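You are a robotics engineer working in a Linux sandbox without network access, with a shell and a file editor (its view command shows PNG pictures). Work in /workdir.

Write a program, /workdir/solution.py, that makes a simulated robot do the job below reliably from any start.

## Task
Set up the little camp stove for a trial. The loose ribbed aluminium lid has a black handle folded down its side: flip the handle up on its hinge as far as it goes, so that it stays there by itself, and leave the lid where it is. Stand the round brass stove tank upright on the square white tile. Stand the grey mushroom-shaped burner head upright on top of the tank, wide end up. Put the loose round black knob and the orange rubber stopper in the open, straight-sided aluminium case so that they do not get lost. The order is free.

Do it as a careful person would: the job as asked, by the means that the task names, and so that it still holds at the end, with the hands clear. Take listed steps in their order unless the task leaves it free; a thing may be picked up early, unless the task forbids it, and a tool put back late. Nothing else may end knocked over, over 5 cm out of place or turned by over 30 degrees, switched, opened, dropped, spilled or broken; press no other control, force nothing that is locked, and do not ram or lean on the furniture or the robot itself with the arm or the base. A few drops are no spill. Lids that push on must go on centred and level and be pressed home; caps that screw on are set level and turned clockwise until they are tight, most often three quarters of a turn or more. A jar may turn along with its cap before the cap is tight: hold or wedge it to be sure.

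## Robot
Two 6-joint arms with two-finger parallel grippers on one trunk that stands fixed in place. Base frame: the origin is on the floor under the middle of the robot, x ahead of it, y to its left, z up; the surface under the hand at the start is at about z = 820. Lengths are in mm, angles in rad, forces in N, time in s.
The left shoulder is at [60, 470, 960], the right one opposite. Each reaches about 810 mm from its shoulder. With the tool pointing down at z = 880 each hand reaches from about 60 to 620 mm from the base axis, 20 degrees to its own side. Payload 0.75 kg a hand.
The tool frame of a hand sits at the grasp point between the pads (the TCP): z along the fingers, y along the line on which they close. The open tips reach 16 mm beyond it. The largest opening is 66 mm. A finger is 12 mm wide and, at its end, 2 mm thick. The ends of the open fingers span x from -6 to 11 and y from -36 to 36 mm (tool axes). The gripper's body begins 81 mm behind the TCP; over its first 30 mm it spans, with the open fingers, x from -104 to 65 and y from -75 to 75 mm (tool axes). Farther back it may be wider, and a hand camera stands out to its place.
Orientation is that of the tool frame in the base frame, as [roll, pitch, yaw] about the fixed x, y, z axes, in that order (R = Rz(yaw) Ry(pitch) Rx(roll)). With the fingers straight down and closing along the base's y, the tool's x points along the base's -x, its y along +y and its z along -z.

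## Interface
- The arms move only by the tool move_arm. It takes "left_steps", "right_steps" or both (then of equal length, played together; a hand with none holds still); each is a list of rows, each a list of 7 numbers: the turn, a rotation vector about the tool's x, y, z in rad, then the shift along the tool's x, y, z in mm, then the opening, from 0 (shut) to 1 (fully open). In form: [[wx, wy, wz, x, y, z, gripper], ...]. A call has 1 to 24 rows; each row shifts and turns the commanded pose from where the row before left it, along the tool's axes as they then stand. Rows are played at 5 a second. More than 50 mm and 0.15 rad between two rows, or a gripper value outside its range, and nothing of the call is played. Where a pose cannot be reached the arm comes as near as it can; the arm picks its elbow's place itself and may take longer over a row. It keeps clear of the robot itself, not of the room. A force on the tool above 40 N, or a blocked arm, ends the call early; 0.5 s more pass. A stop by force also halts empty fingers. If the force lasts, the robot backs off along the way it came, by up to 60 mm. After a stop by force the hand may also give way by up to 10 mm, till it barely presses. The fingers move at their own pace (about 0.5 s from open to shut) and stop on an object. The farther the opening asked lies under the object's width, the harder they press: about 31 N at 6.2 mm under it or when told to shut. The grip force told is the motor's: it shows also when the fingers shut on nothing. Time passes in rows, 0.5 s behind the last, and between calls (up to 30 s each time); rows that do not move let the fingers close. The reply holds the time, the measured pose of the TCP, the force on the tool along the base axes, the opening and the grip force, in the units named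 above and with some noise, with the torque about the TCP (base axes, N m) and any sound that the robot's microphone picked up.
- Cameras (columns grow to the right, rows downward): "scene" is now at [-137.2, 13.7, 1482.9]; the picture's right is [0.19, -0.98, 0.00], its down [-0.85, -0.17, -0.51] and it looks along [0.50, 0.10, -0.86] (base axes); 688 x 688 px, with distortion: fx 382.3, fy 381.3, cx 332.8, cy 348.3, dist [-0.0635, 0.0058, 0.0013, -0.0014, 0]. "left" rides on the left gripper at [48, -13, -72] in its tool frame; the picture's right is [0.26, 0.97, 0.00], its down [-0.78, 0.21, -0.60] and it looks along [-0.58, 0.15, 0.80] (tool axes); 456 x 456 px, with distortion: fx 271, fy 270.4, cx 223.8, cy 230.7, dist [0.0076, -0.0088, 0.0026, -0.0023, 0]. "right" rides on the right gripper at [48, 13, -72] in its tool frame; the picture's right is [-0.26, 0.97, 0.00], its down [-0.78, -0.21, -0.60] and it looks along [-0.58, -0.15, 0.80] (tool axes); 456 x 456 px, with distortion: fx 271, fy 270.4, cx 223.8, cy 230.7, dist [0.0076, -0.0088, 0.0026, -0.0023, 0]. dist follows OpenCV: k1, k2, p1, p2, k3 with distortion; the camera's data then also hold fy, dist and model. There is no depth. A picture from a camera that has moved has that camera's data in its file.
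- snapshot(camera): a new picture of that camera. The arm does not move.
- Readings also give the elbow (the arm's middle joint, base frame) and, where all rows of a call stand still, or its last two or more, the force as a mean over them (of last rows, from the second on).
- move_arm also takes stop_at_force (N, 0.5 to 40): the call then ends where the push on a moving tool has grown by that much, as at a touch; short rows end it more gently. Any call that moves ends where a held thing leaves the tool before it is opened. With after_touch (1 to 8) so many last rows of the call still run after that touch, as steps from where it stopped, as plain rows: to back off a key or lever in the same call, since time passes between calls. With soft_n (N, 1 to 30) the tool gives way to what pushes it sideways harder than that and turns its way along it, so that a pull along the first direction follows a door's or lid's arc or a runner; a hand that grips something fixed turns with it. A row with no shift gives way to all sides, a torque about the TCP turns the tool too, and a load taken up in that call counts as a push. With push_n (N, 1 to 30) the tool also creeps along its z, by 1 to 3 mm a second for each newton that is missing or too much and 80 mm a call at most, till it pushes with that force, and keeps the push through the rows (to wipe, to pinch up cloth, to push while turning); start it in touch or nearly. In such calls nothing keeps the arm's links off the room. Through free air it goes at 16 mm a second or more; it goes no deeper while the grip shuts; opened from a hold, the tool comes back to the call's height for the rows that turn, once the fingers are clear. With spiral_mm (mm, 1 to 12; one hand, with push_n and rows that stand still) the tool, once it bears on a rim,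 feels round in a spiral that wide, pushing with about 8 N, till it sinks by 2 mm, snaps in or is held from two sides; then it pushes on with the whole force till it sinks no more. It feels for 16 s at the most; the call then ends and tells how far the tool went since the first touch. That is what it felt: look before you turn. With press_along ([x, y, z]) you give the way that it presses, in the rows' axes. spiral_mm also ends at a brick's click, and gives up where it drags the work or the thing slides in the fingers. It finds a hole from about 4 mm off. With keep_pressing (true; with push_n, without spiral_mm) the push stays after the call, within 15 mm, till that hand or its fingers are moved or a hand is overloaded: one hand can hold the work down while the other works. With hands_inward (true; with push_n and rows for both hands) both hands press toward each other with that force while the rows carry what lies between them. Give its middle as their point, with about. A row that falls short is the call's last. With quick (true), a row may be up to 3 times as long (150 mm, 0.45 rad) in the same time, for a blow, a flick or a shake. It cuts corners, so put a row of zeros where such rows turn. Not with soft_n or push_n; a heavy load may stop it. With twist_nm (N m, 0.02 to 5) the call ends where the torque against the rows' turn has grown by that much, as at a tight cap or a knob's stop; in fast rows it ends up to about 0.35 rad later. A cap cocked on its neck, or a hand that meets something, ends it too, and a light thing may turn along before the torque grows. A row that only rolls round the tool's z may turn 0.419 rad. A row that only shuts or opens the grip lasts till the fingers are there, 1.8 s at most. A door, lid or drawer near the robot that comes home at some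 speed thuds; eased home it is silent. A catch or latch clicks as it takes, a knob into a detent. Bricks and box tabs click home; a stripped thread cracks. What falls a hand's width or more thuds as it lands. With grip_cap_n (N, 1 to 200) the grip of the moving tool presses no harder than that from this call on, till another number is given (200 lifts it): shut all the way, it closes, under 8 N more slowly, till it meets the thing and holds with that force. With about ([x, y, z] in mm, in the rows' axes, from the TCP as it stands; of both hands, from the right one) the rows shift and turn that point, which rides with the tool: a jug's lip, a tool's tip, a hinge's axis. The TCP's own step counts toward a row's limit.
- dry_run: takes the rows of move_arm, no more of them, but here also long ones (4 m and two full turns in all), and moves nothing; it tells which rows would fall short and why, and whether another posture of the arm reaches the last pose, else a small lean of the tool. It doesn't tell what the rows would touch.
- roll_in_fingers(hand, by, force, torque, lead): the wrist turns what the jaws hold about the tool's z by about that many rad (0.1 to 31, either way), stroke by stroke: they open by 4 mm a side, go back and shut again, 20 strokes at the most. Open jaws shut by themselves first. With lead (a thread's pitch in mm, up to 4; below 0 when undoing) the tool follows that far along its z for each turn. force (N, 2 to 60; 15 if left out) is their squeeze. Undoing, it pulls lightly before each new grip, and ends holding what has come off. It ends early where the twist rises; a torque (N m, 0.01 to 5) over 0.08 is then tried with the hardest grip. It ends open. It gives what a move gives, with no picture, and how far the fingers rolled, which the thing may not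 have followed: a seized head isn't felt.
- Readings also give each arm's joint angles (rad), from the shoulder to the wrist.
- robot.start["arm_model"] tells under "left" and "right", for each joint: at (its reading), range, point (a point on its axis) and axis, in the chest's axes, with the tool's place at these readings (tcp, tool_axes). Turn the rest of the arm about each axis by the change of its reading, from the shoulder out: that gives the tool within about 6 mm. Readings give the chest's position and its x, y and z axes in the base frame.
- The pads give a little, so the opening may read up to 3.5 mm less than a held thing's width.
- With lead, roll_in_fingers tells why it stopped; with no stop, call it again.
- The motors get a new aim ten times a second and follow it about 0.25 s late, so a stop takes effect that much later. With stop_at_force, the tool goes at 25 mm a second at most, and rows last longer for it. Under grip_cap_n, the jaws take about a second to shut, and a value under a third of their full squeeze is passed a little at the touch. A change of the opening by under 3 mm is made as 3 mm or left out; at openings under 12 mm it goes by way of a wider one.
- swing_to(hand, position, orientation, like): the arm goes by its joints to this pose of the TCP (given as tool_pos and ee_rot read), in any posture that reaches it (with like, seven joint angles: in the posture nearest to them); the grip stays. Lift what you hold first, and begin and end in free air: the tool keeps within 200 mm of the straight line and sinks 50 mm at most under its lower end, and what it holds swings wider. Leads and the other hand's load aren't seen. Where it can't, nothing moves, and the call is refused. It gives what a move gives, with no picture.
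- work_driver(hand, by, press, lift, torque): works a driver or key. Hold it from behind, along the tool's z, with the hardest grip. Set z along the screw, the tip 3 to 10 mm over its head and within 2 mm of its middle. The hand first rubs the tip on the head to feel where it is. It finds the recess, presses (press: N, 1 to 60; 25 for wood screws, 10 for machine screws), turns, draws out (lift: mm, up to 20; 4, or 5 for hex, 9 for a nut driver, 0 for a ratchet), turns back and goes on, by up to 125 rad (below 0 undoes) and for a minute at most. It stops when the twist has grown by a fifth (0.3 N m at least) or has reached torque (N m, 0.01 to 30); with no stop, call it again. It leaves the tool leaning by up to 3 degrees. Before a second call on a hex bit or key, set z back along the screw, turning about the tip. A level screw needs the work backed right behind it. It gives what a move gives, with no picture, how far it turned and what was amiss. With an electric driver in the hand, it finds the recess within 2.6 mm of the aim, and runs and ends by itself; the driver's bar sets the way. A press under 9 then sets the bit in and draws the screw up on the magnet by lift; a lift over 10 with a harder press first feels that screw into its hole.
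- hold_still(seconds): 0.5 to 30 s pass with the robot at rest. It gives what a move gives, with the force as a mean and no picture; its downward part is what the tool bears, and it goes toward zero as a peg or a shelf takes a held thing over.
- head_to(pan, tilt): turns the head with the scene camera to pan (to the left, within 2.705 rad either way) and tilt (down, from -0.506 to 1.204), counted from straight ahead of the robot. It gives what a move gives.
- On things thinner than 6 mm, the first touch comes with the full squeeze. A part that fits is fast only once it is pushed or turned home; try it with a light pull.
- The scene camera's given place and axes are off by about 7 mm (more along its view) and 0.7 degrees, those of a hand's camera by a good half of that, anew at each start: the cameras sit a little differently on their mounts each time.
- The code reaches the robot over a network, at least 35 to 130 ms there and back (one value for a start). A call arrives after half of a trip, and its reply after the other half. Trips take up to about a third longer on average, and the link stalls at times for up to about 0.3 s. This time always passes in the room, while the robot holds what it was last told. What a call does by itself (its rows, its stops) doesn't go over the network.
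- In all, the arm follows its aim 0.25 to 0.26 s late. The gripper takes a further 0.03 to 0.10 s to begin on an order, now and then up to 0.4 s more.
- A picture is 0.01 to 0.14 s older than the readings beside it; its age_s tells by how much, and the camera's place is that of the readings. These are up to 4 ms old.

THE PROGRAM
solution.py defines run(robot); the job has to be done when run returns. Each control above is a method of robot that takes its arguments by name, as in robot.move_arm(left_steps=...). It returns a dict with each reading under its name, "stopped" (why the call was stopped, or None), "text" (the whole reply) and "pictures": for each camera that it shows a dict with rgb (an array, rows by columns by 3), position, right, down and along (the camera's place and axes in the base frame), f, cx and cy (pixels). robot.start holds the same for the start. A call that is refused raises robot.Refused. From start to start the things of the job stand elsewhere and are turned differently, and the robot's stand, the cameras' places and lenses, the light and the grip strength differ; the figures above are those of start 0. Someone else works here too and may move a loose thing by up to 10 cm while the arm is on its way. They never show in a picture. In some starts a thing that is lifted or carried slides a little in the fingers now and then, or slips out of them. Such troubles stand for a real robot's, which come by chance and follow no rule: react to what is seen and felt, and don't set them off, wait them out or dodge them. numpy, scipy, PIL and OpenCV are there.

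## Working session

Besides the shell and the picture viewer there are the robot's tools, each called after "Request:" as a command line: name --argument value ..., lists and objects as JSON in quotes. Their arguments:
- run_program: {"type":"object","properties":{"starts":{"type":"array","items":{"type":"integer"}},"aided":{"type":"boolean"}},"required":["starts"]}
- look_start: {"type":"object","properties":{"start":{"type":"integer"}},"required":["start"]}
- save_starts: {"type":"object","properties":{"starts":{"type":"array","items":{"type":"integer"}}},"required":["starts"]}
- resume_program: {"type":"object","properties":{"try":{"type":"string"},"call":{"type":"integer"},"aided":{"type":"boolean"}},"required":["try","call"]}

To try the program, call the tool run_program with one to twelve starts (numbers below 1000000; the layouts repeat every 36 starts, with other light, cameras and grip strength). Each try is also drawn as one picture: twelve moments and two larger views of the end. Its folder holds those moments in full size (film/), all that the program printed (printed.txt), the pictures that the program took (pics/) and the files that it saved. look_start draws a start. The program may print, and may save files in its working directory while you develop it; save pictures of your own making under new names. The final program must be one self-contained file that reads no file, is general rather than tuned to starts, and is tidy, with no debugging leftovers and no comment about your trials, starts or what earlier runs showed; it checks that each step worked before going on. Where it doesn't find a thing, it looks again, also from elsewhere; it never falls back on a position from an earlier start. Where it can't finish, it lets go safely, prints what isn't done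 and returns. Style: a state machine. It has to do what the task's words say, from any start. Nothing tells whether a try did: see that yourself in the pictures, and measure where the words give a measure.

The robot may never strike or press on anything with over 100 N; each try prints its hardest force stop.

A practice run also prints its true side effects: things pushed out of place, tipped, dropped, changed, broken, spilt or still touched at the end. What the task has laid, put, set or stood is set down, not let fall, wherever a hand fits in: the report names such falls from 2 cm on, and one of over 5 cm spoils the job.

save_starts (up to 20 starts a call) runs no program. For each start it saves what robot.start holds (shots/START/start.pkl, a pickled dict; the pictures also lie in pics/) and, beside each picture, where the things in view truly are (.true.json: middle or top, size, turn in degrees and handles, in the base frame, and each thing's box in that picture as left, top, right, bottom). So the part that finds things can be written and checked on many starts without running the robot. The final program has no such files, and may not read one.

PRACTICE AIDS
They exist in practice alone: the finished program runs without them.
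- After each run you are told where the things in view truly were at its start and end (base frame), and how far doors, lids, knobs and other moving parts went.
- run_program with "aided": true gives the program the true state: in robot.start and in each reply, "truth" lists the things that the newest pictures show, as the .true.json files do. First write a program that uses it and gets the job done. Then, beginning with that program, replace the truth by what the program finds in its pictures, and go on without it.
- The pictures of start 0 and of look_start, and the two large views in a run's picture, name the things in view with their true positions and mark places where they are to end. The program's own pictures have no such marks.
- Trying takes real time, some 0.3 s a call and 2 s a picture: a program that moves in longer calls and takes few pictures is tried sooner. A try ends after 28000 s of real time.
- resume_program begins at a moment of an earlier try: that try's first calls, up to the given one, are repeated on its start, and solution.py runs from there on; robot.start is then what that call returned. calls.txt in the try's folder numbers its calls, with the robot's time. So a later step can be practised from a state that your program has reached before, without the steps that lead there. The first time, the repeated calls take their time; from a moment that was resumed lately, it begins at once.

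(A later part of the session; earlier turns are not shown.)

Request:
run_program --starts '[2052,2053,2054,2055,2056,2057,2058,2059,2060,2061,2062,2063]'

```text
start 2052: the program ran to its end; ended at 501 s after 260 calls; force stops 0; side effects: none; picture: runs/024_start2052/film.png
truly, at the start (base frame, mm): stove case handle middle [338.0, -112.0, 860.0], turned to -0.0 degrees (shut 0.0, open 90.0); stove knob middle [276.0, -152.0, 829.0], turned -54.0 degrees; ribbed stove case middle [410.0, 80.0, 857.0], turned -90.0 degrees; rubber stopper middle [324.0, 62.0, 833.0], turned 178.0 degrees; small brass stove tank middle [262.0, -49.0, 853.0], turned 86.0 degrees; glue drip tile middle [365.0, 348.0, 823.0], turned -160.0 degrees; stove burner head middle [351.0, 210.0, 845.0], turned 55.0 degrees; ribbed stove case cover middle [390.0, -100.0, 849.0], turned -90.0 degrees; brass hand pump middle [530.0, 70.0, 830.0], turned 90.0 degrees; filler cap middle [563.0, 397.0, 968.0], turned -90.0 degrees; pump plunger middle [530.0, 0.0, 830.0], slid to 0.0 (shut 0.0, open 90.0); fuel valve wheel middle [654.0, 324.0, 989.0], turned to 0.0 degrees (shut 0.0, open 180.0); looped generator tube middle [630.0, 396.0, 1069.0], turned -90.0 degrees; long gas lighter middle [586.0, -33.0, 829.0], turned -90.0 degrees; lighter trigger middle [574.0, -9.0, 829.0], slid to -0.0 (shut 0.0, open 9.0); lantern mantle middle [651.0, 381.0, 1088.0], turned -90.0 degrees
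truly, at the end (base frame, mm): stove case handle middle [300.0, -117.0, 828.0], turned to 90.0 degrees (shut 0.0, open 90.0); stove knob middle [398.0, 75.0, 833.0], turned -153.0 degrees; ribbed stove case middle [410.0, 80.0, 857.0], turned -90.0 degrees; rubber stopper middle [437.0, 80.0, 837.0], turned 17.0 degrees; small brass stove tank middle [366.0, 348.0, 859.0], turned 124.0 degrees; glue drip tile middle [365.0, 348.0, 823.0], turned -160.0 degrees; stove burner head middle [367.0, 347.0, 917.0], turned 75.0 degrees; wire brush middle [450.0, -320.0, 840.0], turned -82.0 degrees; filler cap middle [563.0, 397.0, 968.0], turned -90.0 degrees; looped generator tube middle [630.0, 396.0, 1069.0], turned -90.0 degrees; lantern mantle middle [651.0, 424.0, 1089.0], turned -90.0 degrees; lantern mantle middle [651.0, 381.0, 1088.0], turned -90.0 degrees; ribbed stove case cover middle [389.0, -92.0, 849.0], turned -87.0 degrees; pressure lantern middle [640.0, 400.0, 1052.0], turned -90.0 degrees; fuel valve wheel middle [654.0, 324.0, 989.0], turned to 0.0 degrees (shut 0.0, open 180.0); lantern bail middle [670.0, 358.0, 1003.0], turned to -0.0 degrees (shut 0.0, open 160.0)
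truly, parts that move: stove case handle turns from 0 (shut) to 90 (open) degrees: -0 at the start, -0 to 90 on the way, 90 at the end; pump plunger slides from 0 (shut) to 90 (open) mm: 0 at the start, 0 to 0 on the way, 0 at the end; fuel valve wheel turns from 0 (shut) to 180 (open) degrees: 0 at the start, 0 to 0 on the way, 0 at the end; lighter trigger slides from 0 (shut) to 9 (open) mm: -0 at the start, -0 to -0 on the way, -0 at the end; generator jam nut turns from 0 (shut) to 1440 (open) degrees: 0 at the start, 0 to 0 on the way, 0 at the end; lantern bail turns from 0 (shut) to 160 (open) degrees: -0 at the start, -0 to -0 on the way, -0 at the end
carry: stopped in row 6 (left hand): the held thing left the tool; the commanded pose is now the measured one
calls 260 t 500.4 real 733 cpu 106

start 2053: the program ran to its end; ended at 391 s after 216 calls; force stops 0; side effects: none; picture: runs/024_start2053/film.png
truly, at the start (base frame, mm): stove case handle middle [338.0, -212.0, 860.0], turned to -0.0 degrees (shut 0.0, open 90.0); stove knob middle [295.0, -179.0, 829.0], turned 124.0 degrees; ribbed stove case middle [402.0, 42.0, 857.0], turned -83.0 degrees; rubber stopper middle [332.0, -87.0, 833.0], turned -157.0 degrees; small brass stove tank middle [267.0, -92.0, 853.0], turned -2.0 degrees; glue drip tile middle [432.0, 281.0, 823.0], turned 71.0 degrees; stove burner head middle [257.0, 67.0, 845.0], turned -85.0 degrees; ribbed stove case cover middle [390.0, -200.0, 849.0], turned -90.0 degrees; filler cap middle [563.0, 297.0, 968.0], turned -90.0 degrees; brass hand pump middle [530.0, -30.0, 830.0], turned 90.0 degrees; pump plunger middle [530.0, -100.0, 830.0], slid to 0.0 (shut 0.0, open 90.0); wire brush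 middle [450.0, -420.0, 840.0], turned -82.0 degrees; fuel valve wheel middle [654.0, 224.0, 989.0], turned to 0.0 degrees (shut 0.0, open 180.0); looped generator tube middle [630.0, 296.0, 1069.0], turned -90.0 degrees; lighter trigger middle [574.0, -109.0, 829.0], slid to -0.0 (shut 0.0, open 9.0); long gas lighter middle [586.0, -133.0, 829.0], turned -90.0 degrees
truly, at the end (base frame, mm): stove case handle middle [303.0, -218.0, 828.0], turned to 90.0 degrees (shut 0.0, open 90.0); stove knob middle [413.0, 58.0, 833.0], turned 143.0 degrees; ribbed stove case middle [402.0, 43.0, 857.0], turned -83.0 degrees; small brass stove tank middle [434.0, 280.0, 859.0], turned 13.0 degrees; glue drip tile middle [432.0, 281.0, 823.0], turned 71.0 degrees; stove burner head middle [433.0, 280.0, 917.0], turned -167.0 degrees; wire brush middle [450.0, -420.0, 840.0], turned -82.0 degrees; ribbed stove case cover middle [394.0, -196.0, 849.0], turned -89.0 degrees; filler cap middle [563.0, 297.0, 968.0], turned -90.0 degrees; looped generator tube middle [630.0, 296.0, 1069.0], turned -90.0 degrees; lantern mantle middle [651.0, 324.0, 1089.0], turned -90.0 degrees; lantern mantle middle [651.0, 281.0, 1088.0], turned -90.0 degrees
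truly, parts that move: stove case handle turns from 0 (shut) to 90 (open) degrees: -0 at the start, -0 to 90 on the way, 90 at the end; pump plunger slides from 0 (shut) to 90 (open) mm: 0 at the start, 0 to 0 on the way, 0 at the end; fuel valve wheel turns from 0 (shut) to 180 (open) degrees: 0 at the start, 0 to 0 on the way, 0 at the end; lighter trigger slides from 0 (shut) to 9 (open) mm: -0 at the start, -0 to -0 on the way, -0 at the end; lantern bail turns from 0 (shut) to 160 (open) degrees: -0 at the start, -0 to -0 on the way, -0 at the end; generator jam nut turns from 0 (shut) to 1440 (open) degrees: 0 at the start, 0 to 0 on the way, 0 at the end
calls 216 t 390.6 real 594 cpu 85

start 2054: the program ran to its end; ended at 426 s after 233 calls; force stops 0; side effects: none; picture: runs/024_start2054/film.png
truly, at the start (base frame, mm): stove case handle middle [388.0, -112.0, 860.0], turned to -0.0 degrees (shut 0.0, open 90.0); stove knob middle [306.0, -125.0, 829.0], turned -38.0 degrees; ribbed stove case middle [440.0, 85.0, 857.0], turned -55.0 degrees; rubber stopper middle [322.0, 152.0, 833.0], turned -174.0 degrees; small brass stove tank middle [301.0, 30.0, 853.0], turned 28.0 degrees; glue drip tile middle [493.0, 252.0, 823.0], turned -94.0 degrees; stove burner head middle [302.0, 312.0, 845.0], turned 133.0 degrees; ribbed stove case cover middle [440.0, -100.0, 849.0], turned -90.0 degrees; filler cap middle [613.0, 397.0, 968.0], turned -90.0 degrees; pump plunger middle [580.0, 0.0, 830.0], slid to 0.0 (shut 0.0, open 90.0); brass hand pump middle [580.0, 70.0, 830.0], turned 90.0 degrees; wire brush middle [500.0, -320.0, 840.0], turned -82.0 degrees; looped generator tube middle [680.0, 396.0, 1069.0], turned -90.0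 degrees; lighter trigger middle [624.0, -9.0, 829.0], slid to -0.0 (shut 0.0, open 9.0); fuel valve wheel middle [704.0, 324.0, 989.0], turned to 0.0 degrees (shut 0.0, open 180.0); lantern mantle middle [701.0, 381.0, 1088.0], turned -90.0 degrees
truly, at the end (base frame, mm): stove case handle middle [355.0, -117.0, 828.0], turned to 90.0 degrees (shut 0.0, open 90.0); stove knob middle [443.0, 77.0, 833.0], turned -32.0 degrees; ribbed stove case middle [438.0, 85.0, 857.0], turned -54.0 degrees; rubber stopper middle [443.0, 116.0, 837.0], turned -177.0 degrees; small brass stove tank middle [492.0, 254.0, 859.0], turned -60.0 degrees; glue drip tile middle [493.0, 252.0, 823.0], turned -94.0 degrees; stove burner head middle [492.0, 255.0, 917.0], turned 19.0 degrees; wire brush middle [500.0, -320.0, 840.0], turned -82.0 degrees; filler cap middle [613.0, 397.0, 968.0], turned -90.0 degrees; ribbed stove case cover middle [447.0, -100.0, 849.0], turned -92.0 degrees; looped generator tube middle [680.0, 396.0, 1069.0], turned -90.0 degrees
truly, parts that move: stove case handle turns from 0 (shut) to 90 (open) degrees: -0 at the start, -0 to 90 on the way, 90 at the end; pump plunger slides from 0 (shut) to 90 (open) mm: 0 at the start, 0 to 0 on the way, 0 at the end; lighter trigger slides from 0 (shut) to 9 (open) mm: -0 at the start, -0 to -0 on the way, -0 at the end; fuel valve wheel turns from 0 (shut) to 180 (open) degrees: 0 at the start, 0 to 0 on the way, 0 at the end; lantern bail turns from 0 (shut) to 160 (open) degrees: -0 at the start, -0 to -0 on the way, -0 at the end
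calls 233 t 425.7 real 620 cpu 87

start 2055: the program ran to its end; ended at 507 s after 269 calls; force stops 0; side effects: none; picture: runs/024_start2055/film.png
truly, at the start (base frame, mm): stove case handle middle [388.0, -112.0, 860.0], turned to -0.0 degrees (shut 0.0, open 90.0); stove knob middle [321.0, -109.0, 829.0], turned 150.0 degrees; ribbed stove case middle [444.0, 93.0, 857.0], turned -173.0 degrees; rubber stopper middle [351.0, 89.0, 833.0], turned 102.0 degrees; small brass stove tank middle [320.0, -22.0, 853.0], turned -59.0 degrees; glue drip tile middle [390.0, 365.0, 823.0], turned -18.0 degrees; stove burner head middle [367.0, 190.0, 845.0], turned 86.0 degrees; ribbed stove case cover middle [440.0, -100.0, 849.0], turned -90.0 degrees; brass hand pump middle [580.0, 70.0, 830.0], turned 90.0 degrees; pump plunger middle [580.0, 0.0, 830.0], slid to 0.0 (shut 0.0, open 90.0); wire brush middle [500.0, -320.0, 840.0], turned -82.0 degrees
truly, at the end (base frame, mm): stove case handle middle [361.0, -110.0, 828.0], turned to 90.0 degrees (shut 0.0, open 90.0); stove knob middle [453.0, 79.0, 833.0], turned 40.0 degrees; ribbed stove case middle [443.0, 95.0, 857.0], turned -174.0 degrees; rubber stopper middle [451.0, 115.0, 837.0], turned -153.0 degrees; small brass stove tank middle [391.0, 366.0, 859.0], turned -14.0 degrees; glue drip tile middle [390.0, 365.0, 823.0], turned -18.0 degrees; stove burner head middle [393.0, 365.0, 917.0], turned 112.0 degrees; wire brush middle [500.0, -320.0, 840.0], turned -82.0 degrees; filler cap middle [613.0, 397.0, 968.0], turned -90.0 degrees; looped generator tube middle [680.0, 396.0, 1069.0], turned -90.0 degrees
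truly, parts that move: stove case handle turns from 0 (shut) to 90 (open) degrees: -0 at the start, -0 to 90 on the way, 90 at the end; pump plunger slides from 0 (shut) to 90 (open) mm: 0 at the start, 0 to 0 on the way, 0 at the end; generator jam nut turns from 0 (shut) to 1440 (open) degrees: 0 at the start, 0 to 0 on the way, 0 at the end; lighter trigger slides from 0 (shut) to 9 (open) mm: -0 at the start, -0 to -0 on the way, -0 at the end; fuel valve wheel turns from 0 (shut) to 180 (open) degrees: 0 at the start, 0 to 0 on the way, 0 at the end; lantern bail turns from 0 (shut) to 160 (open) degrees: -0 at the start, -0 to -0 on the way, -0 at the end
calls 269 t 506.9 real 721 cpu 106

start 2056: the program ran to its end; ended at 417 s after 232 calls; force stops 0; side effects: none; picture: runs/024_start2056/film.png
truly, at the start (base frame, mm): stove case handle middle [338.0, -161.0, 860.0], turned to -0.0 degrees (shut 0.0, open 90.0); stove knob middle [281.0, -115.0, 829.0], turned 99.0 degrees; ribbed stove case middle [420.0, 106.0, 857.0], turned -6.0 degrees; rubber stopper middle [300.0, 57.0, 833.0], turned -9.0 degrees; small brass stove tank middle [296.0, -15.0, 853.0], turned -46.0 degrees; glue drip tile middle [346.0, 338.0, 823.0], turned 134.0 degrees; stove burner head middle [288.0, 185.0, 845.0], turned 54.0 degrees; ribbed stove case cover middle [390.0, -150.0, 849.0], turned -90.0 degrees; filler cap middle [563.0, 347.0, 968.0], turned -90.0 degrees; pump plunger middle [530.0, -50.0, 830.0], slid to 0.0 (shut 0.0, open 90.0); looped generator tube middle [630.0, 346.0, 1069.0], turned -90.0 degrees; wire brush middle [450.0, -370.0, 840.0], turned -82.0 degrees; fuel valve wheel middle [654.0, 274.0, 989.0], turned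 to 0.0 degrees (shut 0.0, open 180.0); lantern mantle middle [651.0, 331.0, 1088.0], turned -90.0 degrees; brass hand pump middle [530.0, 20.0, 830.0], turned 90.0 degrees; lighter trigger middle [574.0, -59.0, 829.0], slid to -0.0 (shut 0.0, open 9.0)
truly, at the end (base frame, mm): stove case handle middle [307.0, -165.0, 828.0], turned to 90.0 degrees (shut 0.0, open 90.0); stove knob middle [436.0, 93.0, 833.0], turned -12.0 degrees; ribbed stove case middle [420.0, 104.0, 857.0], turned -7.0 degrees; rubber stopper middle [410.0, 116.0, 837.0], turned -39.0 degrees; small brass stove tank middle [347.0, 337.0, 859.0], turned -6.0 degrees; glue drip tile middle [346.0, 338.0, 823.0], turned 134.0 degrees; stove burner head middle [347.0, 335.0, 917.0], turned 80.0 degrees; wire brush middle [450.0, -370.0, 840.0], turned -82.0 degrees; filler cap middle [563.0, 347.0, 968.0], turned -90.0 degrees; ribbed stove case cover middle [396.0, -138.0, 849.0], turned -86.0 degrees; looped generator tube middle [630.0, 346.0, 1069.0], turned -90.0 degrees; generator jam nut middle [642.0, 344.0, 1023.0], turned to 0.0 degrees (shut 0.0, open 1440.0); lantern mantle middle [651.0, 374.0, 1089.0], turned -90.0 degrees; lantern mantle middle [651.0, 331.0, 1088.0], turned -90.0 degrees; pressure lantern middle [640.0, 350.0, 1052.0], turned -90.0 degrees; fuel valve wheel middle [654.0, 274.0, 989.0], turned to 0.0 degrees (shut 0.0, open 180.0)
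truly, parts that move: stove case handle turns from 0 (shut) to 90 (open) degrees: -0 at the start, -0 to 90 on the way, 90 at the end; pump plunger slides from 0 (shut) to 90 (open) mm: 0 at the start, 0 to 0 on the way, 0 at the end; fuel valve wheel turns from 0 (shut) to 180 (open) degrees: 0 at the start, 0 to 0 on the way, 0 at the end; lighter trigger slides from 0 (shut) to 9 (open) mm: -0 at the start, -0 to -0 on the way, -0 at the end; lantern bail turns from 0 (shut) to 160 (open) degrees: -0 at the start, -0 to -0 on the way, -0 at the end; generator jam nut turns from 0 (shut) to 1440 (open) degrees: 0 at the start, 0 to 0 on the way, 0 at the end
calls 232 t 417.0 real 666 cpu 93

start 2057: the program ran to its end; ended at 416 s after 232 calls; force stops 0; side effects: none; picture: runs/024_start2057/film.png
truly, at the start (base frame, mm): stove case handle middle [338.0, -161.0, 860.0], turned to -0.0 degrees (shut 0.0, open 90.0); stove knob middle [285.0, -178.0, 829.0], turned -115.0 degrees; ribbed stove case middle [427.0, 11.0, 857.0], turned 155.0 degrees; rubber stopper middle [235.0, 16.0, 833.0], turned 82.0 degrees; small brass stove tank middle [270.0, -99.0, 853.0], turned -152.0 degrees; glue drip tile middle [318.0, 292.0, 823.0], turned -67.0 degrees; stove burner head middle [404.0, 145.0, 845.0], turned 90.0 degrees; ribbed stove case cover middle [390.0, -150.0, 849.0], turned -90.0 degrees; pump plunger middle [530.0, -50.0, 830.0], slid to 0.0 (shut 0.0, open 90.0); brass hand pump middle [530.0, 20.0, 830.0], turned 90.0 degrees; wire brush middle [450.0, -370.0, 840.0], turned -82.0 degrees; lighter trigger middle [574.0, -59.0, 829.0], slid to -0.0 (shut 0.0, open 9.0); long gas lighter middle [586.0, -83.0, 829.0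], turned -90.0 degrees; filler cap middle [563.0, 347.0, 968.0], turned -90.0 degrees; fuel valve wheel middle [654.0, 274.0, 989.0], turned to 0.0 degrees (shut 0.0, open 180.0)
truly, at the end (base frame, mm): stove case handle middle [297.0, -166.0, 829.0], turned to 89.8 degrees (shut 0.0, open 90.0); stove knob middle [433.0, 26.0, 833.0], turned -80.0 degrees; ribbed stove case middle [427.0, 12.0, 857.0], turned 156.0 degrees; rubber stopper middle [441.0, -14.0, 837.0], turned 58.0 degrees; small brass stove tank middle [319.0, 291.0, 859.0], turned -117.0 degrees; glue drip tile middle [318.0, 292.0, 823.0], turned -67.0 degrees; stove burner head middle [320.0, 290.0, 917.0], turned 99.0 degrees; wire brush middle [450.0, -370.0, 840.0], turned -82.0 degrees; filler cap middle [563.0, 347.0, 968.0], turned -90.0 degrees; ribbed stove case cover middle [388.0, -146.0, 849.0], turned -90.0 degrees; looped generator tube middle [630.0, 346.0, 1069.0], turned -90.0 degrees; lantern mantle middle [651.0, 374.0, 1089.0], turned -90.0 degrees; lantern mantle middle [651.0, 331.0, 1088.0], turned -90.0 degrees; pressure lantern middle [640.0, 350.0, 1052.0], turned -90.0 degrees; fuel valve wheel middle [654.0, 274.0, 989.0], turned to 0.0 degrees (shut 0.0, open 180.0); lantern bail middle [670.0, 308.0, 1003.0], turned to -0.0 degrees (shut 0.0, open 160.0)
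truly, parts that move: stove case handle turns from 0 (shut) to 90 (open) degrees: -0 at the start, -0 to 90 on the way, 89.8 at the end; pump plunger slides from 0 (shut) to 90 (open) mm: 0 at the start, 0 to 0 on the way, 0 at the end; lighter trigger slides from 0 (shut) to 9 (open) mm: -0 at the start, -0 to -0 on the way, -0 at the end; fuel valve wheel turns from 0 (shut) to 180 (open) degrees: 0 at the start, 0 to 0 on the way, 0 at the end; generator jam nut turns from 0 (shut) to 1440 (open) degrees: 0 at the start, 0 to 0 on the way, 0 at the end; lantern bail turns from 0 (shut) to 160 (open) degrees: -0 at the start, -0 to -0 on the way, -0 at the end
approach: the knob is not seen
calls 232 t 416.2 real 643 cpu 95

start 2058: the program ran to its end; ended at 500 s after 265 calls; force stops 0; side effects: none; picture: runs/024_start2058/film.png
truly, at the start (base frame, mm): stove case handle middle [388.0, -211.0, 860.0], turned to -0.0 degrees (shut 0.0, open 90.0); stove knob middle [318.0, -254.0, 829.0], turned -155.0 degrees; ribbed stove case middle [447.0, 42.0, 857.0], turned -39.0 degrees; rubber stopper middle [335.0, 46.0, 833.0], turned -152.0 degrees; small brass stove tank middle [419.0, -88.0, 853.0], turned 94.0 degrees; glue drip tile middle [450.0, 198.0, 823.0], turned 169.0 degrees; stove burner head middle [349.0, 236.0, 845.0], turned 6.0 degrees; ribbed stove case cover middle [440.0, -200.0, 849.0], turned -90.0 degrees; pump plunger middle [580.0, -100.0, 830.0], slid to 0.0 (shut 0.0, open 90.0); brass hand pump middle [580.0, -30.0, 830.0], turned 90.0 degrees; wire brush middle [500.0, -420.0, 840.0], turned -82.0 degrees; lighter trigger middle [624.0, -109.0, 829.0], slid to -0.0 (shut 0.0, open 9.0); filler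 cap middle [613.0, 297.0, 968.0], turned -90.0 degrees; long gas lighter middle [636.0, -133.0, 829.0], turned -90.0 degrees
truly, at the end (base frame, mm): stove case handle middle [353.0, -212.0, 828.0], turned to 90.0 degrees (shut 0.0, open 90.0); stove knob middle [442.0, 25.0, 833.0], turned 16.0 degrees; ribbed stove case middle [448.0, 43.0, 857.0], turned -39.0 degrees; rubber stopper middle [465.0, 55.0, 837.0], turned 156.0 degrees; small brass stove tank middle [451.0, 198.0, 859.0], turned 131.0 degrees; glue drip tile middle [450.0, 198.0, 823.0], turned 169.0 degrees; stove burner head middle [451.0, 199.0, 917.0], turned -45.0 degrees; wire brush middle [500.0, -420.0, 840.0], turned -82.0 degrees; ribbed stove case cover middle [444.0, -196.0, 849.0], turned -93.0 degrees; filler cap middle [613.0, 297.0, 968.0], turned -90.0 degrees
truly, parts that move: stove case handle turns from 0 (shut) to 90 (open) degrees: -0 at the start, -0 to 90 on the way, 90 at the end; pump plunger slides from 0 (shut) to 90 (open) mm: 0 at the start, 0 to 0 on the way, 0 at the end; lighter trigger slides from 0 (shut) to 9 (open) mm: -0 at the start, -0 to -0 on the way, -0 at the end; fuel valve wheel turns from 0 (shut) to 180 (open) degrees: 0 at the start, 0 to 0 on the way, 0 at the end; lantern bail turns from 0 (shut) to 160 (open) degrees: -0 at the start, -0 to -0 on the way, -0 at the end; right mantle holder turns from 0 (shut) to 8 (open) degrees: -0 at the start, -0 to -0 on the way, -0 at the end; left mantle holder turns from 0 (shut) to 8 (open) degrees: 0 at the start, 0 to 0 on the way, 0 at the end
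approach: something has moved
calls 265 t 500.2 real 714 cpu 110

start 2059: the program ran to its end; ended at 454 s after 246 calls; force stops 0; side effects: none; picture: runs/024_start2059/film.png
truly, at the start (base frame, mm): stove case handle middle [338.0, -112.0, 860.0], turned to -0.0 degrees (shut 0.0, open 90.0); stove knob middle [242.0, -129.0, 829.0], turned -159.0 degrees; ribbed stove case middle [372.0, 28.0, 857.0], turned 2.0 degrees; rubber stopper middle [239.0, 126.0, 833.0], turned -23.0 degrees; small brass stove tank middle [253.0, 29.0, 853.0], turned -49.0 degrees; glue drip tile middle [416.0, 216.0, 823.0], turned 90.0 degrees; stove burner head middle [319.0, 154.0, 845.0], turned -28.0 degrees; ribbed stove case cover middle [390.0, -100.0, 849.0], turned -90.0 degrees; brass hand pump middle [530.0, 70.0, 830.0], turned 90.0 degrees; filler cap middle [563.0, 397.0, 968.0], turned -90.0 degrees; pump plunger middle [530.0, 0.0, 830.0], slid to 0.0 (shut 0.0, open 90.0); wire brush middle [450.0, -320.0, 840.0], turned -82.0 degrees; fuel valve wheel middle [654.0, 324.0, 989.0], turned to 0.0 degrees (shut 0.0, open 180.0); looped generator tube middle [630.0, 396.0, 1069.0], turned -90.0 degrees; generator jam nut middle [642.0, 393.0, 1023.0], turned to 0.0 degrees (shut 0.0, open 1440.0); long gas lighter middle [586.0, -33.0, 829.0], turned -90.0 degrees
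truly, at the end (base frame, mm): stove case handle middle [300.0, -113.0, 828.0], turned to 90.0 degrees (shut 0.0, open 90.0); stove knob middle [379.0, 37.0, 833.0], turned -166.0 degrees; ribbed stove case middle [372.0, 28.0, 857.0], turned 2.0 degrees; rubber stopper middle [357.0, 3.0, 837.0], turned -42.0 degrees; small brass stove tank middle [417.0, 214.0, 859.0], turned -153.0 degrees; glue drip tile middle [416.0, 216.0, 823.0], turned 90.0 degrees; stove burner head middle [419.0, 214.0, 917.0], turned -123.0 degrees; wire brush middle [450.0, -320.0, 840.0], turned -82.0 degrees; filler cap middle [563.0, 397.0, 968.0], turned -90.0 degrees; looped generator tube middle [630.0, 396.0, 1069.0], turned -90.0 degrees; lantern mantle middle [651.0, 424.0, 1089.0], turned -90.0 degrees; left mantle holder middle [651.0, 422.0, 1112.0], turned to 0.0 degrees (shut 0.0, open 8.0); lantern mantle middle [651.0, 381.0, 1088.0], turned -90.0 degrees; ribbed stove case cover middle [391.0, -93.0, 849.0], turned -90.0 degrees; pressure lantern middle [640.0, 400.0, 1052.0], turned -90.0 degrees; fuel valve wheel middle [654.0, 324.0, 989.0], turned to 0.0 degrees (shut 0.0, open 180.0)
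truly, parts that move: stove case handle turns from 0 (shut) to 90 (open) degrees: -0 at the start, -0 to 90 on the way, 90 at the end; pump plunger slides from 0 (shut) to 90 (open) mm: 0 at the start, 0 to 0 on the way, 0 at the end; fuel valve wheel turns from 0 (shut) to 180 (open) degrees: 0 at the start, 0 to 0 on the way, 0 at the end; generator jam nut turns from 0 (shut) to 1440 (open) degrees: 0 at the start, 0 to 0 on the way, 0 at the end; lighter trigger slides from 0 (shut) to 9 (open) mm: -0 at the start, -0 to -0 on the way, -0 at the end; lantern bail turns from 0 (shut) to 160 (open) degrees: -0 at the start, -0 to -0 on the way, -0 at the end; left mantle holder turns from 0 (shut) to 8 (open) degrees: 0 at the start, 0 to 0 on the way, 0 at the end
carry: stopped in row 5 (right hand): the held thing left the tool; the commanded pose is now the measured one
calls 246 t 454.4 real 747 cpu 108

start 2060: the program ran to its end; ended at 403 s after 227 calls; force stops 0; side effects: none; picture: runs/024_start2060/film.png
truly, at the start (base frame, mm): stove case handle middle [338.0, -111.0, 860.0], turned to -0.0 degrees (shut 0.0, open 90.0); stove knob middle [256.0, -109.0, 829.0], turned 75.0 degrees; ribbed stove case middle [405.0, 86.0, 857.0], turned 9.0 degrees; rubber stopper middle [244.0, 233.0, 833.0], turned -99.0 degrees; small brass stove tank middle [259.0, 61.0, 853.0], turned -123.0 degrees; glue drip tile middle [327.0, 364.0, 823.0], turned 106.0 degrees; stove burner head middle [354.0, 207.0, 845.0], turned -142.0 degrees; ribbed stove case cover middle [390.0, -100.0, 849.0], turned -90.0 degrees; filler cap middle [563.0, 397.0, 968.0], turned -90.0 degrees; pump plunger middle [530.0, 0.0, 830.0], slid to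 0.0 (shut 0.0, open 90.0); brass hand pump middle [530.0, 70.0, 830.0], turned 90.0 degrees; fuel valve wheel middle [654.0, 324.0, 989.0], turned to 0.0 degrees (shut 0.0, open 180.0); looped generator tube middle [630.0, 396.0, 1069.0], turned -90.0 degrees; lantern mantle middle [651.0, 381.0, 1088.0], turned -90.0 degrees; lighter trigger middle [574.0, -9.0, 829.0], slid to -0.0 (shut 0.0, open 9.0); generator jam nut middle [642.0, 394.0, 1023.0], turned to 0.0 degrees (shut 0.0, open 1440.0)
truly, at the end (base frame, mm): stove case handle middle [303.0, -113.0, 828.0], turned to 90.0 degrees (shut 0.0, open 90.0); stove knob middle [418.0, 89.0, 833.0], turned -42.0 degrees; ribbed stove case middle [406.0, 87.0, 857.0], turned 9.0 degrees; small brass stove tank middle [327.0, 363.0, 859.0], turned -80.0 degrees; glue drip tile middle [327.0, 364.0, 823.0], turned 106.0 degrees; stove burner head middle [329.0, 363.0, 917.0], turned -121.0 degrees; wire brush middle [450.0, -320.0, 840.0], turned -82.0 degrees; filler cap middle [563.0, 397.0, 968.0], turned -90.0 degrees; looped generator tube middle [630.0, 396.0, 1069.0], turned -90.0 degrees; lantern mantle middle [651.0, 424.0, 1089.0], turned -90.0 degrees; lantern mantle middle [651.0, 381.0, 1088.0], turned -90.0 degrees; ribbed stove case cover middle [394.0, -93.0, 849.0], turned -90.0 degrees; pressure lantern middle [640.0, 400.0, 1052.0], turned -90.0 degrees; fuel valve wheel middle [654.0, 324.0, 989.0], turned to 0.0 degrees (shut 0.0, open 180.0); lantern bail middle [670.0, 358.0, 1003.0], turned to -0.0 degrees (shut 0.0, open 160.0)
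truly, parts that move: stove case handle turns from 0 (shut) to 90 (open) degrees: -0 at the start, -0 to 90 on the way, 90 at the end; pump plunger slides from 0 (shut) to 90 (open) mm: 0 at the start, 0 to 0 on the way, 0 at the end; fuel valve wheel turns from 0 (shut) to 180 (open) degrees: 0 at the start, 0 to 0 on the way, 0 at the end; lighter trigger slides from 0 (shut) to 9 (open) mm: -0 at the start, -0 to -0 on the way, -0 at the end; generator jam nut turns from 0 (shut) to 1440 (open) degrees: 0 at the start, 0 to 0 on the way, 0 at the end; lantern bail turns from 0 (shut) to 160 (open) degrees: -0 at the start, -0 to -0 on the way, -0 at the end
calls 227 t 402.9 real 595 cpu 83

start 2061: the program ran to its end; ended at 428 s after 222 calls; force stops 0; side effects: none; picture: runs/024_start2061/film.png
truly, at the start (base frame, mm): stove case handle middle [338.0, -211.0, 860.0], turned to -0.0 degrees (shut 0.0, open 90.0); stove knob middle [254.0, -181.0, 829.0], turned 102.0 degrees; ribbed stove case middle [384.0, -11.0, 857.0], turned -7.0 degrees; rubber stopper middle [271.0, -3.0, 833.0], turned 142.0 degrees; small brass stove tank middle [250.0, -78.0, 853.0], turned -9.0 degrees; glue drip tile middle [295.0, 230.0, 823.0], turned 117.0 degrees; stove burner head middle [357.0, 118.0, 845.0], turned -113.0 degrees; ribbed stove case cover middle [390.0, -200.0, 849.0], turned -90.0 degrees; brass hand pump middle [530.0, -30.0, 830.0], turned 90.0 degrees; pump plunger middle [530.0, -100.0, 830.0], slid to 0.0 (shut 0.0, open 90.0); lighter trigger middle [574.0, -109.0, 829.0], slid to -0.0 (shut 0.0, open 9.0); long gas lighter middle [586.0, -133.0, 829.0], turned -90.0 degrees; wire brush middle [450.0, -420.0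, 840.0], turned -82.0 degrees; fuel valve wheel middle [654.0, 224.0, 989.0], turned to 0.0 degrees (shut 0.0, open 180.0); looped generator tube middle [630.0, 296.0, 1069.0], turned -90.0 degrees; lantern mantle middle [651.0, 281.0, 1088.0], turned -90.0 degrees
truly, at the end (base frame, mm): stove case handle middle [298.0, -218.0, 828.0], turned to 89.9 degrees (shut 0.0, open 90.0); stove knob middle [390.0, -5.0, 833.0], turned 123.0 degrees; ribbed stove case middle [384.0, -11.0, 857.0], turned -7.0 degrees; rubber stopper middle [377.0, -44.0, 837.0], turned -54.0 degrees; small brass stove tank middle [296.0, 229.0, 859.0], turned 17.0 degrees; glue drip tile middle [295.0, 230.0, 823.0], turned 117.0 degrees; stove burner head middle [297.0, 229.0, 917.0], turned -108.0 degrees; wire brush middle [450.0, -420.0, 840.0], turned -82.0 degrees; ribbed stove case cover middle [388.0, -193.0, 849.0], turned -87.0 degrees; filler cap middle [563.0, 297.0, 968.0], turned -90.0 degrees; looped generator tube middle [630.0, 296.0, 1069.0], turned -90.0 degrees; lantern mantle middle [651.0, 324.0, 1089.0], turned -90.0 degrees; lantern mantle middle [651.0, 281.0, 1088.0], turned -90.0 degrees
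truly, parts that move: stove case handle turns from 0 (shut) to 90 (open) degrees: -0 at the start, -0 to 90 on the way, 89.9 at the end; pump plunger slides from 0 (shut) to 90 (open) mm: 0 at the start, 0 to 0 on the way, 0 at the end; lighter trigger slides from 0 (shut) to 9 (open) mm: -0 at the start, -0 to -0 on the way, -0 at the end; fuel valve wheel turns from 0 (shut) to 180 (open) degrees: 0 at the start, 0 to 0 on the way, 0 at the end; generator jam nut turns from 0 (shut) to 1440 (open) degrees: 0 at the start, 0 to 0 on the way, 0 at the end; lantern bail turns from 0 (shut) to 160 (open) degrees: -0 at the start, -0 to -0 on the way, -0 at the end
approach: something has moved
calls 222 t 427.4 real 694 cpu 100

start 2062: the program ran to its end; ended at 449 s after 250 calls; force stops 0; side effects: none; picture: runs/024_start2062/film.png
truly, at the start (base frame, mm): stove case handle middle [338.0, -162.0, 860.0], turned to -0.0 degrees (shut 0.0, open 90.0); stove knob middle [249.0, -173.0, 829.0], turned 16.0 degrees; ribbed stove case middle [442.0, 57.0, 857.0], turned 88.0 degrees; rubber stopper middle [317.0, 82.0, 833.0], turned 47.0 degrees; small brass stove tank middle [281.0, -12.0, 853.0], turned 33.0 degrees; glue drip tile middle [303.0, 311.0, 823.0], turned 155.0 degrees; stove burner head middle [317.0, 189.0, 845.0], turned -180.0 degrees; ribbed stove case cover middle [390.0, -150.0, 849.0], turned -90.0 degrees; pump plunger middle [530.0, -50.0, 830.0], slid to 0.0 (shut 0.0, open 90.0); brass hand pump middle [530.0, 20.0, 830.0], turned 90.0 degrees; filler cap middle [563.0, 347.0, 968.0], turned -90.0 degrees; lighter trigger middle [574.0, -59.0, 829.0], slid to -0.0 (shut 0.0, open 9.0); wire brush middle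 [450.0, -370.0, 840.0], turned -82.0 degrees; long gas lighter middle [586.0, -83.0, 829.0], turned -90.0 degrees; fuel valve wheel middle [654.0, 274.0, 989.0], turned to 0.0 degrees (shut 0.0, open 180.0); looped generator tube middle [630.0, 346.0, 1069.0], turned -90.0 degrees
truly, at the end (base frame, mm): stove case handle middle [302.0, -168.0, 828.0], turned to 90.0 degrees (shut 0.0, open 90.0); stove knob middle [449.0, 46.0, 833.0], turned -104.0 degrees; ribbed stove case middle [442.0, 57.0, 857.0], turned 89.0 degrees; small brass stove tank middle [304.0, 310.0, 859.0], turned 66.0 degrees; glue drip tile middle [303.0, 311.0, 823.0], turned 155.0 degrees; stove burner head middle [305.0, 310.0, 917.0], turned -166.0 degrees; wire brush middle [450.0, -370.0, 840.0], turned -82.0 degrees; filler cap middle [563.0, 347.0, 968.0], turned -90.0 degrees; ribbed stove case cover middle [392.0, -143.0, 849.0], turned -87.0 degrees; looped generator tube middle [630.0, 346.0, 1069.0], turned -90.0 degrees; lantern mantle middle [651.0, 374.0, 1089.0], turned -90.0 degrees; lantern mantle middle [651.0, 331.0, 1088.0], turned -90.0 degrees; pressure lantern middle [640.0, 350.0, 1052.0], turned -90.0 degrees
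truly, parts that move: stove case handle turns from 0 (shut) to 90 (open) degrees: -0 at the start, -0 to 90 on the way, 90 at the end; pump plunger slides from 0 (shut) to 90 (open) mm: 0 at the start, 0 to 0 on the way, 0 at the end; lighter trigger slides from 0 (shut) to 9 (open) mm: -0 at the start, -0 to -0 on the way, -0 at the end; fuel valve wheel turns from 0 (shut) to 180 (open) degrees: 0 at the start, 0 to 0 on the way, 0 at the end; generator jam nut turns from 0 (shut) to 1440 (open) degrees: 0 at the start, 0 to 0 on the way, 0 at the end; lantern bail turns from 0 (shut) to 160 (open) degrees: -0 at the start, -0 to -0 on the way, -0 at the end
calls 250 t 449.4 real 717 cpu 95

start 2063: the program ran to its end; ended at 472 s after 253 calls; force stops 0; side effects: none; picture: runs/024_start2063/film.png
truly, at the start (base frame, mm): stove case handle middle [388.0, -212.0, 860.0], turned to -0.0 degrees (shut 0.0, open 90.0); stove knob middle [310.0, -221.0, 829.0], turned 173.0 degrees; ribbed stove case middle [464.0, 50.0, 857.0], turned -120.0 degrees; rubber stopper middle [298.0, -25.0, 833.0], turned 98.0 degrees; small brass stove tank middle [328.0, -103.0, 853.0], turned -31.0 degrees; glue drip tile middle [403.0, 300.0, 823.0], turned -75.0 degrees; stove burner head middle [353.0, 125.0, 845.0], turned -85.0 degrees; ribbed stove case cover middle [440.0, -200.0, 849.0], turned -90.0 degrees; pump plunger middle [580.0, -100.0, 830.0], slid to 0.0 (shut 0.0, open 90.0); brass hand pump middle [580.0, -30.0, 830.0], turned 90.0 degrees; lighter trigger middle [624.0, -109.0, 829.0], slid to -0.0 (shut 0.0, open 9.0); wire brush middle [500.0, -420.0, 840.0], turned -82.0 degrees; long gas lighter middle [636.0, -133.0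, 829.0], turned -90.0 degrees; filler cap middle [613.0, 297.0, 968.0], turned -90.0 degrees
truly, at the end (base frame, mm): stove case handle middle [352.0, -218.0, 828.0], turned to 90.0 degrees (shut 0.0, open 90.0); ribbed stove case middle [464.0, 50.0, 857.0], turned -119.0 degrees; rubber stopper middle [474.0, 39.0, 855.0], turned 109.0 degrees; small brass stove tank middle [404.0, 298.0, 859.0], turned 2.0 degrees; glue drip tile middle [403.0, 300.0, 823.0], turned -75.0 degrees; stove burner head middle [405.0, 298.0, 917.0], turned -62.0 degrees; wire brush middle [500.0, -420.0, 840.0], turned -82.0 degrees; ribbed stove case cover middle [439.0, -187.0, 849.0], turned -83.0 degrees; filler cap middle [613.0, 297.0, 968.0], turned -90.0 degrees
truly, parts that move: stove case handle turns from 0 (shut) to 90 (open) degrees: -0 at the start, -0 to 90 on the way, 90 at the end; pump plunger slides from 0 (shut) to 90 (open) mm: 0 at the start, 0 to 0 on the way, 0 at the end; lighter trigger slides from 0 (shut) to 9 (open) mm: -0 at the start, -0 to -0 on the way, -0 at the end; fuel valve wheel turns from 0 (shut) to 180 (open) degrees: 0 at the start, 0 to 0 on the way, 0 at the end; lantern bail turns from 0 (shut) to 160 (open) degrees: -0 at the start, -0 to -0 on the way, -0 at the end; generator jam nut turns from 0 (shut) to 1440 (open) degrees: 0 at the start, 0 to 0 on the way, 0 at the end
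approach: the tank has moved
calls 253 t 471.8 real 723 cpu 114
```

```bash
cd /workdir && for r in 2053 2060 2062; do echo == $r; grep -A3 "RELEASE stopper" runs/024_start$r/log.txt | cut -c1-200; grep -n "look left\|look right" runs/024_start$r/log.txt | grep " st[0-9]" | tail -2 | cut -c1-200; tail -3 runs/024_start$r/log.txt | cut -c1-250; done; for r in 2052 2059 2057; do echo == $r; grep -B6 -A14 TROUBLE runs/024_start$r/log.txt | cut -c1-220; done
```

```text
== 2053
#115 t=199.9 cpu=48 RELEASE stopper
   settings [-10.4 -18.6   7. ] [-57.6  -6.4  -3.2] thing [389.5  23.9 845.2] true None
    open 27.1 -> 27.1
    #118 l at [393.4  28.  870. ] miss [-0.8  1.1  1. ] ang 0.3 gap 27.1 F [3.9, -6.1, -6.7]
117:  #92 look left: li90 st100
152:  #123 look left: li96 ca97 st99 kn93 he98
#216 t=390.6 cpu=85 CHOOSE lid
   est  ti[428.4 280.  822.9] ta[431.4 279.  859. ] li[ 388.9 -197.1  848.4] ca[398.6  41.4 857.4] st[388.5  27.2 836.6] kn[409.1  56.9 833. ] he[431.4 279.  917. ]
#216 t=390.6 cpu=85 FINISH lid
== 2060
#126 t=210.5 cpu=47 RELEASE stopper
   settings [-21.4  -9.7   9.8] [49.7 -7.2 -9.9] thing [378.1  82.6 848. ] true None
    open 27.1 -> 27.0
    #129 l at [383.6  85.  866.7] miss [1.5 0.1 1.3] ang 0.2 gap 27.0 F [-3.4, 1.3, -8.1]
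129:  #104 look left: ca86 st100 he86
163:  #134 look left: li78 ca98 st100 kn98 he100
#227 t=402.9 cpu=83 CHOOSE lid
   est  ti[318.1 369.5 822.9] ta[319.5 369.2 859. ] li[390.2 -87.3 848.4] ca[400.9  92.3 857.4] st[376.3  80.3 836.7] kn[412.2  95.1 832.9] he[321.6 369.1 917. ]
#227 t=402.9 cpu=83 FINISH lid
== 2062
#152 t=270.4 cpu=60 RELEASE stopper
   settings [-27.6  -9.3  10.5] [ 47.6  -6.6 -11. ] thing [417.5  49.3 851.5] true None
    open 27.1 -> 27.4
    #155 l at [425.4  50.6 873.9] miss [2.  0.1 3.5] ang 0.3 gap 27.4 F [1.5, -2.2, -8.3]
160:  #126 look left: li76 st99
199:  #161 look left: li69 ca90 st98 kn99 he98
#250 t=449.4 cpu=95 CHOOSE lid
   est  ti[304.6 313.  822.9] ta[306.  313.  859.1] li[ 397.7 -140.6  848.5] ca[445.8  60.1 857.4] st[418.   45.4 836.6] kn[453.4  49.8 832.8] he[307.2 312.3 917.1]
#250 t=449.4 cpu=95 FINISH lid
== 2052
    #13 l at [258.  -49.  857.8] miss [ 1.1 -0.3 -0.2] ang 0.4 gap 66.0 F [-0.8, 0.5, 4.9]
    open 0.0 -> 59.5
    #15 l at [258.  -47.7 867.6] miss [ 0.1 -1.3  5. ] ang 0.7 gap 59.5 F [2.2, -4.5, -10.4]
    #16 l at [258.3 -48.1 871.1] miss [-0.3 -0.9  1.5] ang 0.6 gap 59.5 F [5.5, -12.5, -6.0]
  #17 look left: li92 kn100 grip [ 2.4 -0.   4.8] tilt 0.6 sup 0.94
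#17 t=52.8 cpu=24 CARRY tank
   TROUBLE Trouble('stopped in row 6 (left hand): the held thing left the tool; the commanded pose is now the measured one')
#18 t=55.6 cpu=24 RECOVER tank
    #21 l at [257.2 -45.  953.7] miss [ 0.1 -0.7  6.4] ang 0.6 gap 0.0 F [2.0, -2.0, -8.5]
    #22 l at [254.9 -38.6 997.3] miss [0.  0.  0.8] ang 0.1 gap 0.0 F [0.7, -1.8, -8.1]
#22 t=61.5 cpu=24 SURVEY tank
    #23 l at [ 239.3  431.7 1060.1] miss [ 0.7 -1.7 -0.1] ang 2.0 gap 65.8 F [10.3, -3.3, 2.6]
  #24 look scene: ti100 li94 ca87 st100 kn100 he91 ; ta100
    strap True open 0.0 yaw -168.0 true None None None
#24 t=67.0 cpu=36 CHOOSE tank
   est  ti[360.6 347.9 823. ] ta[264.8 -33.8 853. ] li[384.4 -99.5 848.4] ca[405.7  80.  857.5] st[320.4  62.5 832.8] kn[ 271.4 -151.5  829. ] he[347.5 209.2 845. ]
#24 t=67.0 cpu=36 APPROACH tank
   plan 0.4 left tile [-67.9   0. ]
    #25 l at [264.1 -31.9 967.4] miss [-0.1 -0.2 10. ] ang 1.9 gap 65.8 F [-2.4, 5.5, 1.6]
    #26 l at [262.6 -33.7 962.2] miss [ 1.5  1.6 15.2] ang 1.3 gap 65.8 F [12.1, -29.9, 4.1]
    #27 l at [264.4 -33.3 977.1] miss [-0.3  1.2  0.2] ang 0.2 gap 65.8 F [-1.3, -2.4, -8.9]
== 2059
    #46 r at [ 237.4 -123.8  846.3] miss [-0.9  0.5 -0.4] ang 0.4 gap 56.0 F [0.0, 2.7, 6.4]
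    open 0.0 -> 34.2
    #48 r at [ 236.5 -127.   858.5] miss [1.2 3.1 2.7] ang 0.3 gap 34.2 F [-1.7, -1.2, -9.2]
    #49 r at [ 237.8 -124.3  861.8] miss [-0.   0.4 -0.6] ang 0.2 gap 34.2 F [-5.3, -7.6, -5.0]
  #50 look right: ti96 ca89 grip [ 3.1 -0.  17.3] tilt 0.6 sup 0.94
#50 t=114.7 cpu=37 CARRY knob
   TROUBLE Trouble('stopped in row 5 (right hand): the held thing left the tool; the commanded pose is now the measured one')
#51 t=117.9 cpu=38 RECOVER knob
    #54 r at [ 236.8 -125.5  924.2] miss [1.3 1.1 3.9] ang 0.7 gap 0.0 F [1.0, -0.3, -9.7]
    #55 r at [ 237.3 -125.5  969.5] miss [-0.5 -0.5 -0.4] ang 0.3 gap 0.0 F [-0.2, -0.6, -9.2]
#55 t=123.6 cpu=38 SURVEY knob
    #56 r at [ 239.1 -431.8 1058. ] miss [0.9 1.8 2. ] ang 1.4 gap 65.5 F [1.0, 2.0, -8.9]
  #57 look scene: ti100 ta100 li98 ca90 st100 he92 ; kn79
    strap True open 0.0 yaw -168.4 true None None None
#57 t=127.4 cpu=43 CHOOSE knob
   est  ti[408.8 217.7 822.9] ta[410.5 216.3 859. ] li[382.3 -97.2 848.5] ca[366.1  31.  857.5] st[233.5 128.8 832.9] kn[ 248.7 -152.8  829. ] he[312.6 156.2 845. ]
#57 t=127.4 cpu=49 APPROACH knob
   plan 31.2 right case [59.2  0. ]
    #58 r at [ 252.9 -150.8  926.7] miss [-2.7  0.5  2.7] ang 0.8 gap 56.5 F [-4.0, -8.9, -0.4]
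  #59 look right: ti100 ta99 li85 ca87 kn97 he92
    #60 r at [ 253.3 -148.8  888.8] miss [-2.5 -3.4 -4.4] ang 0.4 gap 56.5 F [0.0, 2.1, 5.8]
== 2057
    #47 r at [ 270.6 -189.7  924.6] miss [2.2 2.8 4.2] ang 1.1 gap 56.0 F [-8.4, -11.9, -1.1]
    #48 r at [ 272.3 -186.8  927.7] miss [ 0.4 -0.   1.2] ang 0.3 gap 56.0 F [1.5, 2.6, -7.4]
  #49 look right: li84 ca85 kn99 he95
    #50 r at [ 280.9 -178.2  888.1] miss [-1.8 -3.3 -3.8] ang 0.8 gap 56.0 F [-0.5, 2.0, 5.1]
    #51 r at [ 280.6 -181.3  884.9] miss [-1.4 -0.2 -0.6] ang 0.1 gap 56.0 F [1.3, 3.0, 5.3]
  #52 look right: li84 ca87 kn2 he87 ; li85 ca85 he87 MISSING knob
   TROUBLE Trouble('the knob is not seen')
#52 t=103.4 cpu=34 RECOVER knob
    #55 r at [ 276.7 -187.6  905.9] miss [0.  1.9 2.4] ang 0.4 gap 56.0 F [-0.9, -2.1, -11.5]
    #56 r at [ 272.2 -192.4  949.9] miss [ 0.7 -0.3  0.5] ang 0.1 gap 56.0 F [-0.9, -0.5, -10.7]
#56 t=111.6 cpu=35 SURVEY knob
    #57 r at [ 240.1 -429.2 1058.7] miss [-0.1 -0.8  1.3] ang 1.1 gap 66.0 F [1.0, 1.1, -9.5]
  #58 look scene: ti100 ta100 li97 ca87 st100 kn15 he84 ; kn92
    strap True open 0.0 yaw -168.2 true None None None
#58 t=115.1 cpu=39 CHOOSE knob
   est  ti[313.2 292.6 823. ] ta[314.4 291.2 859. ] li[ 385.7 -149.2  848.4] ca[422.9  11.5 857.4] st[232.1  17.  832.8] kn[ 282.7 -269.5  829. ] he[399.  145.7 845. ]
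#58 t=115.1 cpu=41 APPROACH knob
   plan 35.6 right case [42.  0.]
    #59 r at [ 284.8 -269.8  929.2] miss [0.2 2.3 0.2] ang 0.5 gap 56.0 F [-9.4, -9.6, -1.1]
  #60 look right: li89 ca97 kn88
    #61 r at [ 288.1 -267.9  886.4] miss [-2.5 -0.8 -2. ] ang 0.4 gap 56.0 F [2.2, 2.8, 6.5]
```

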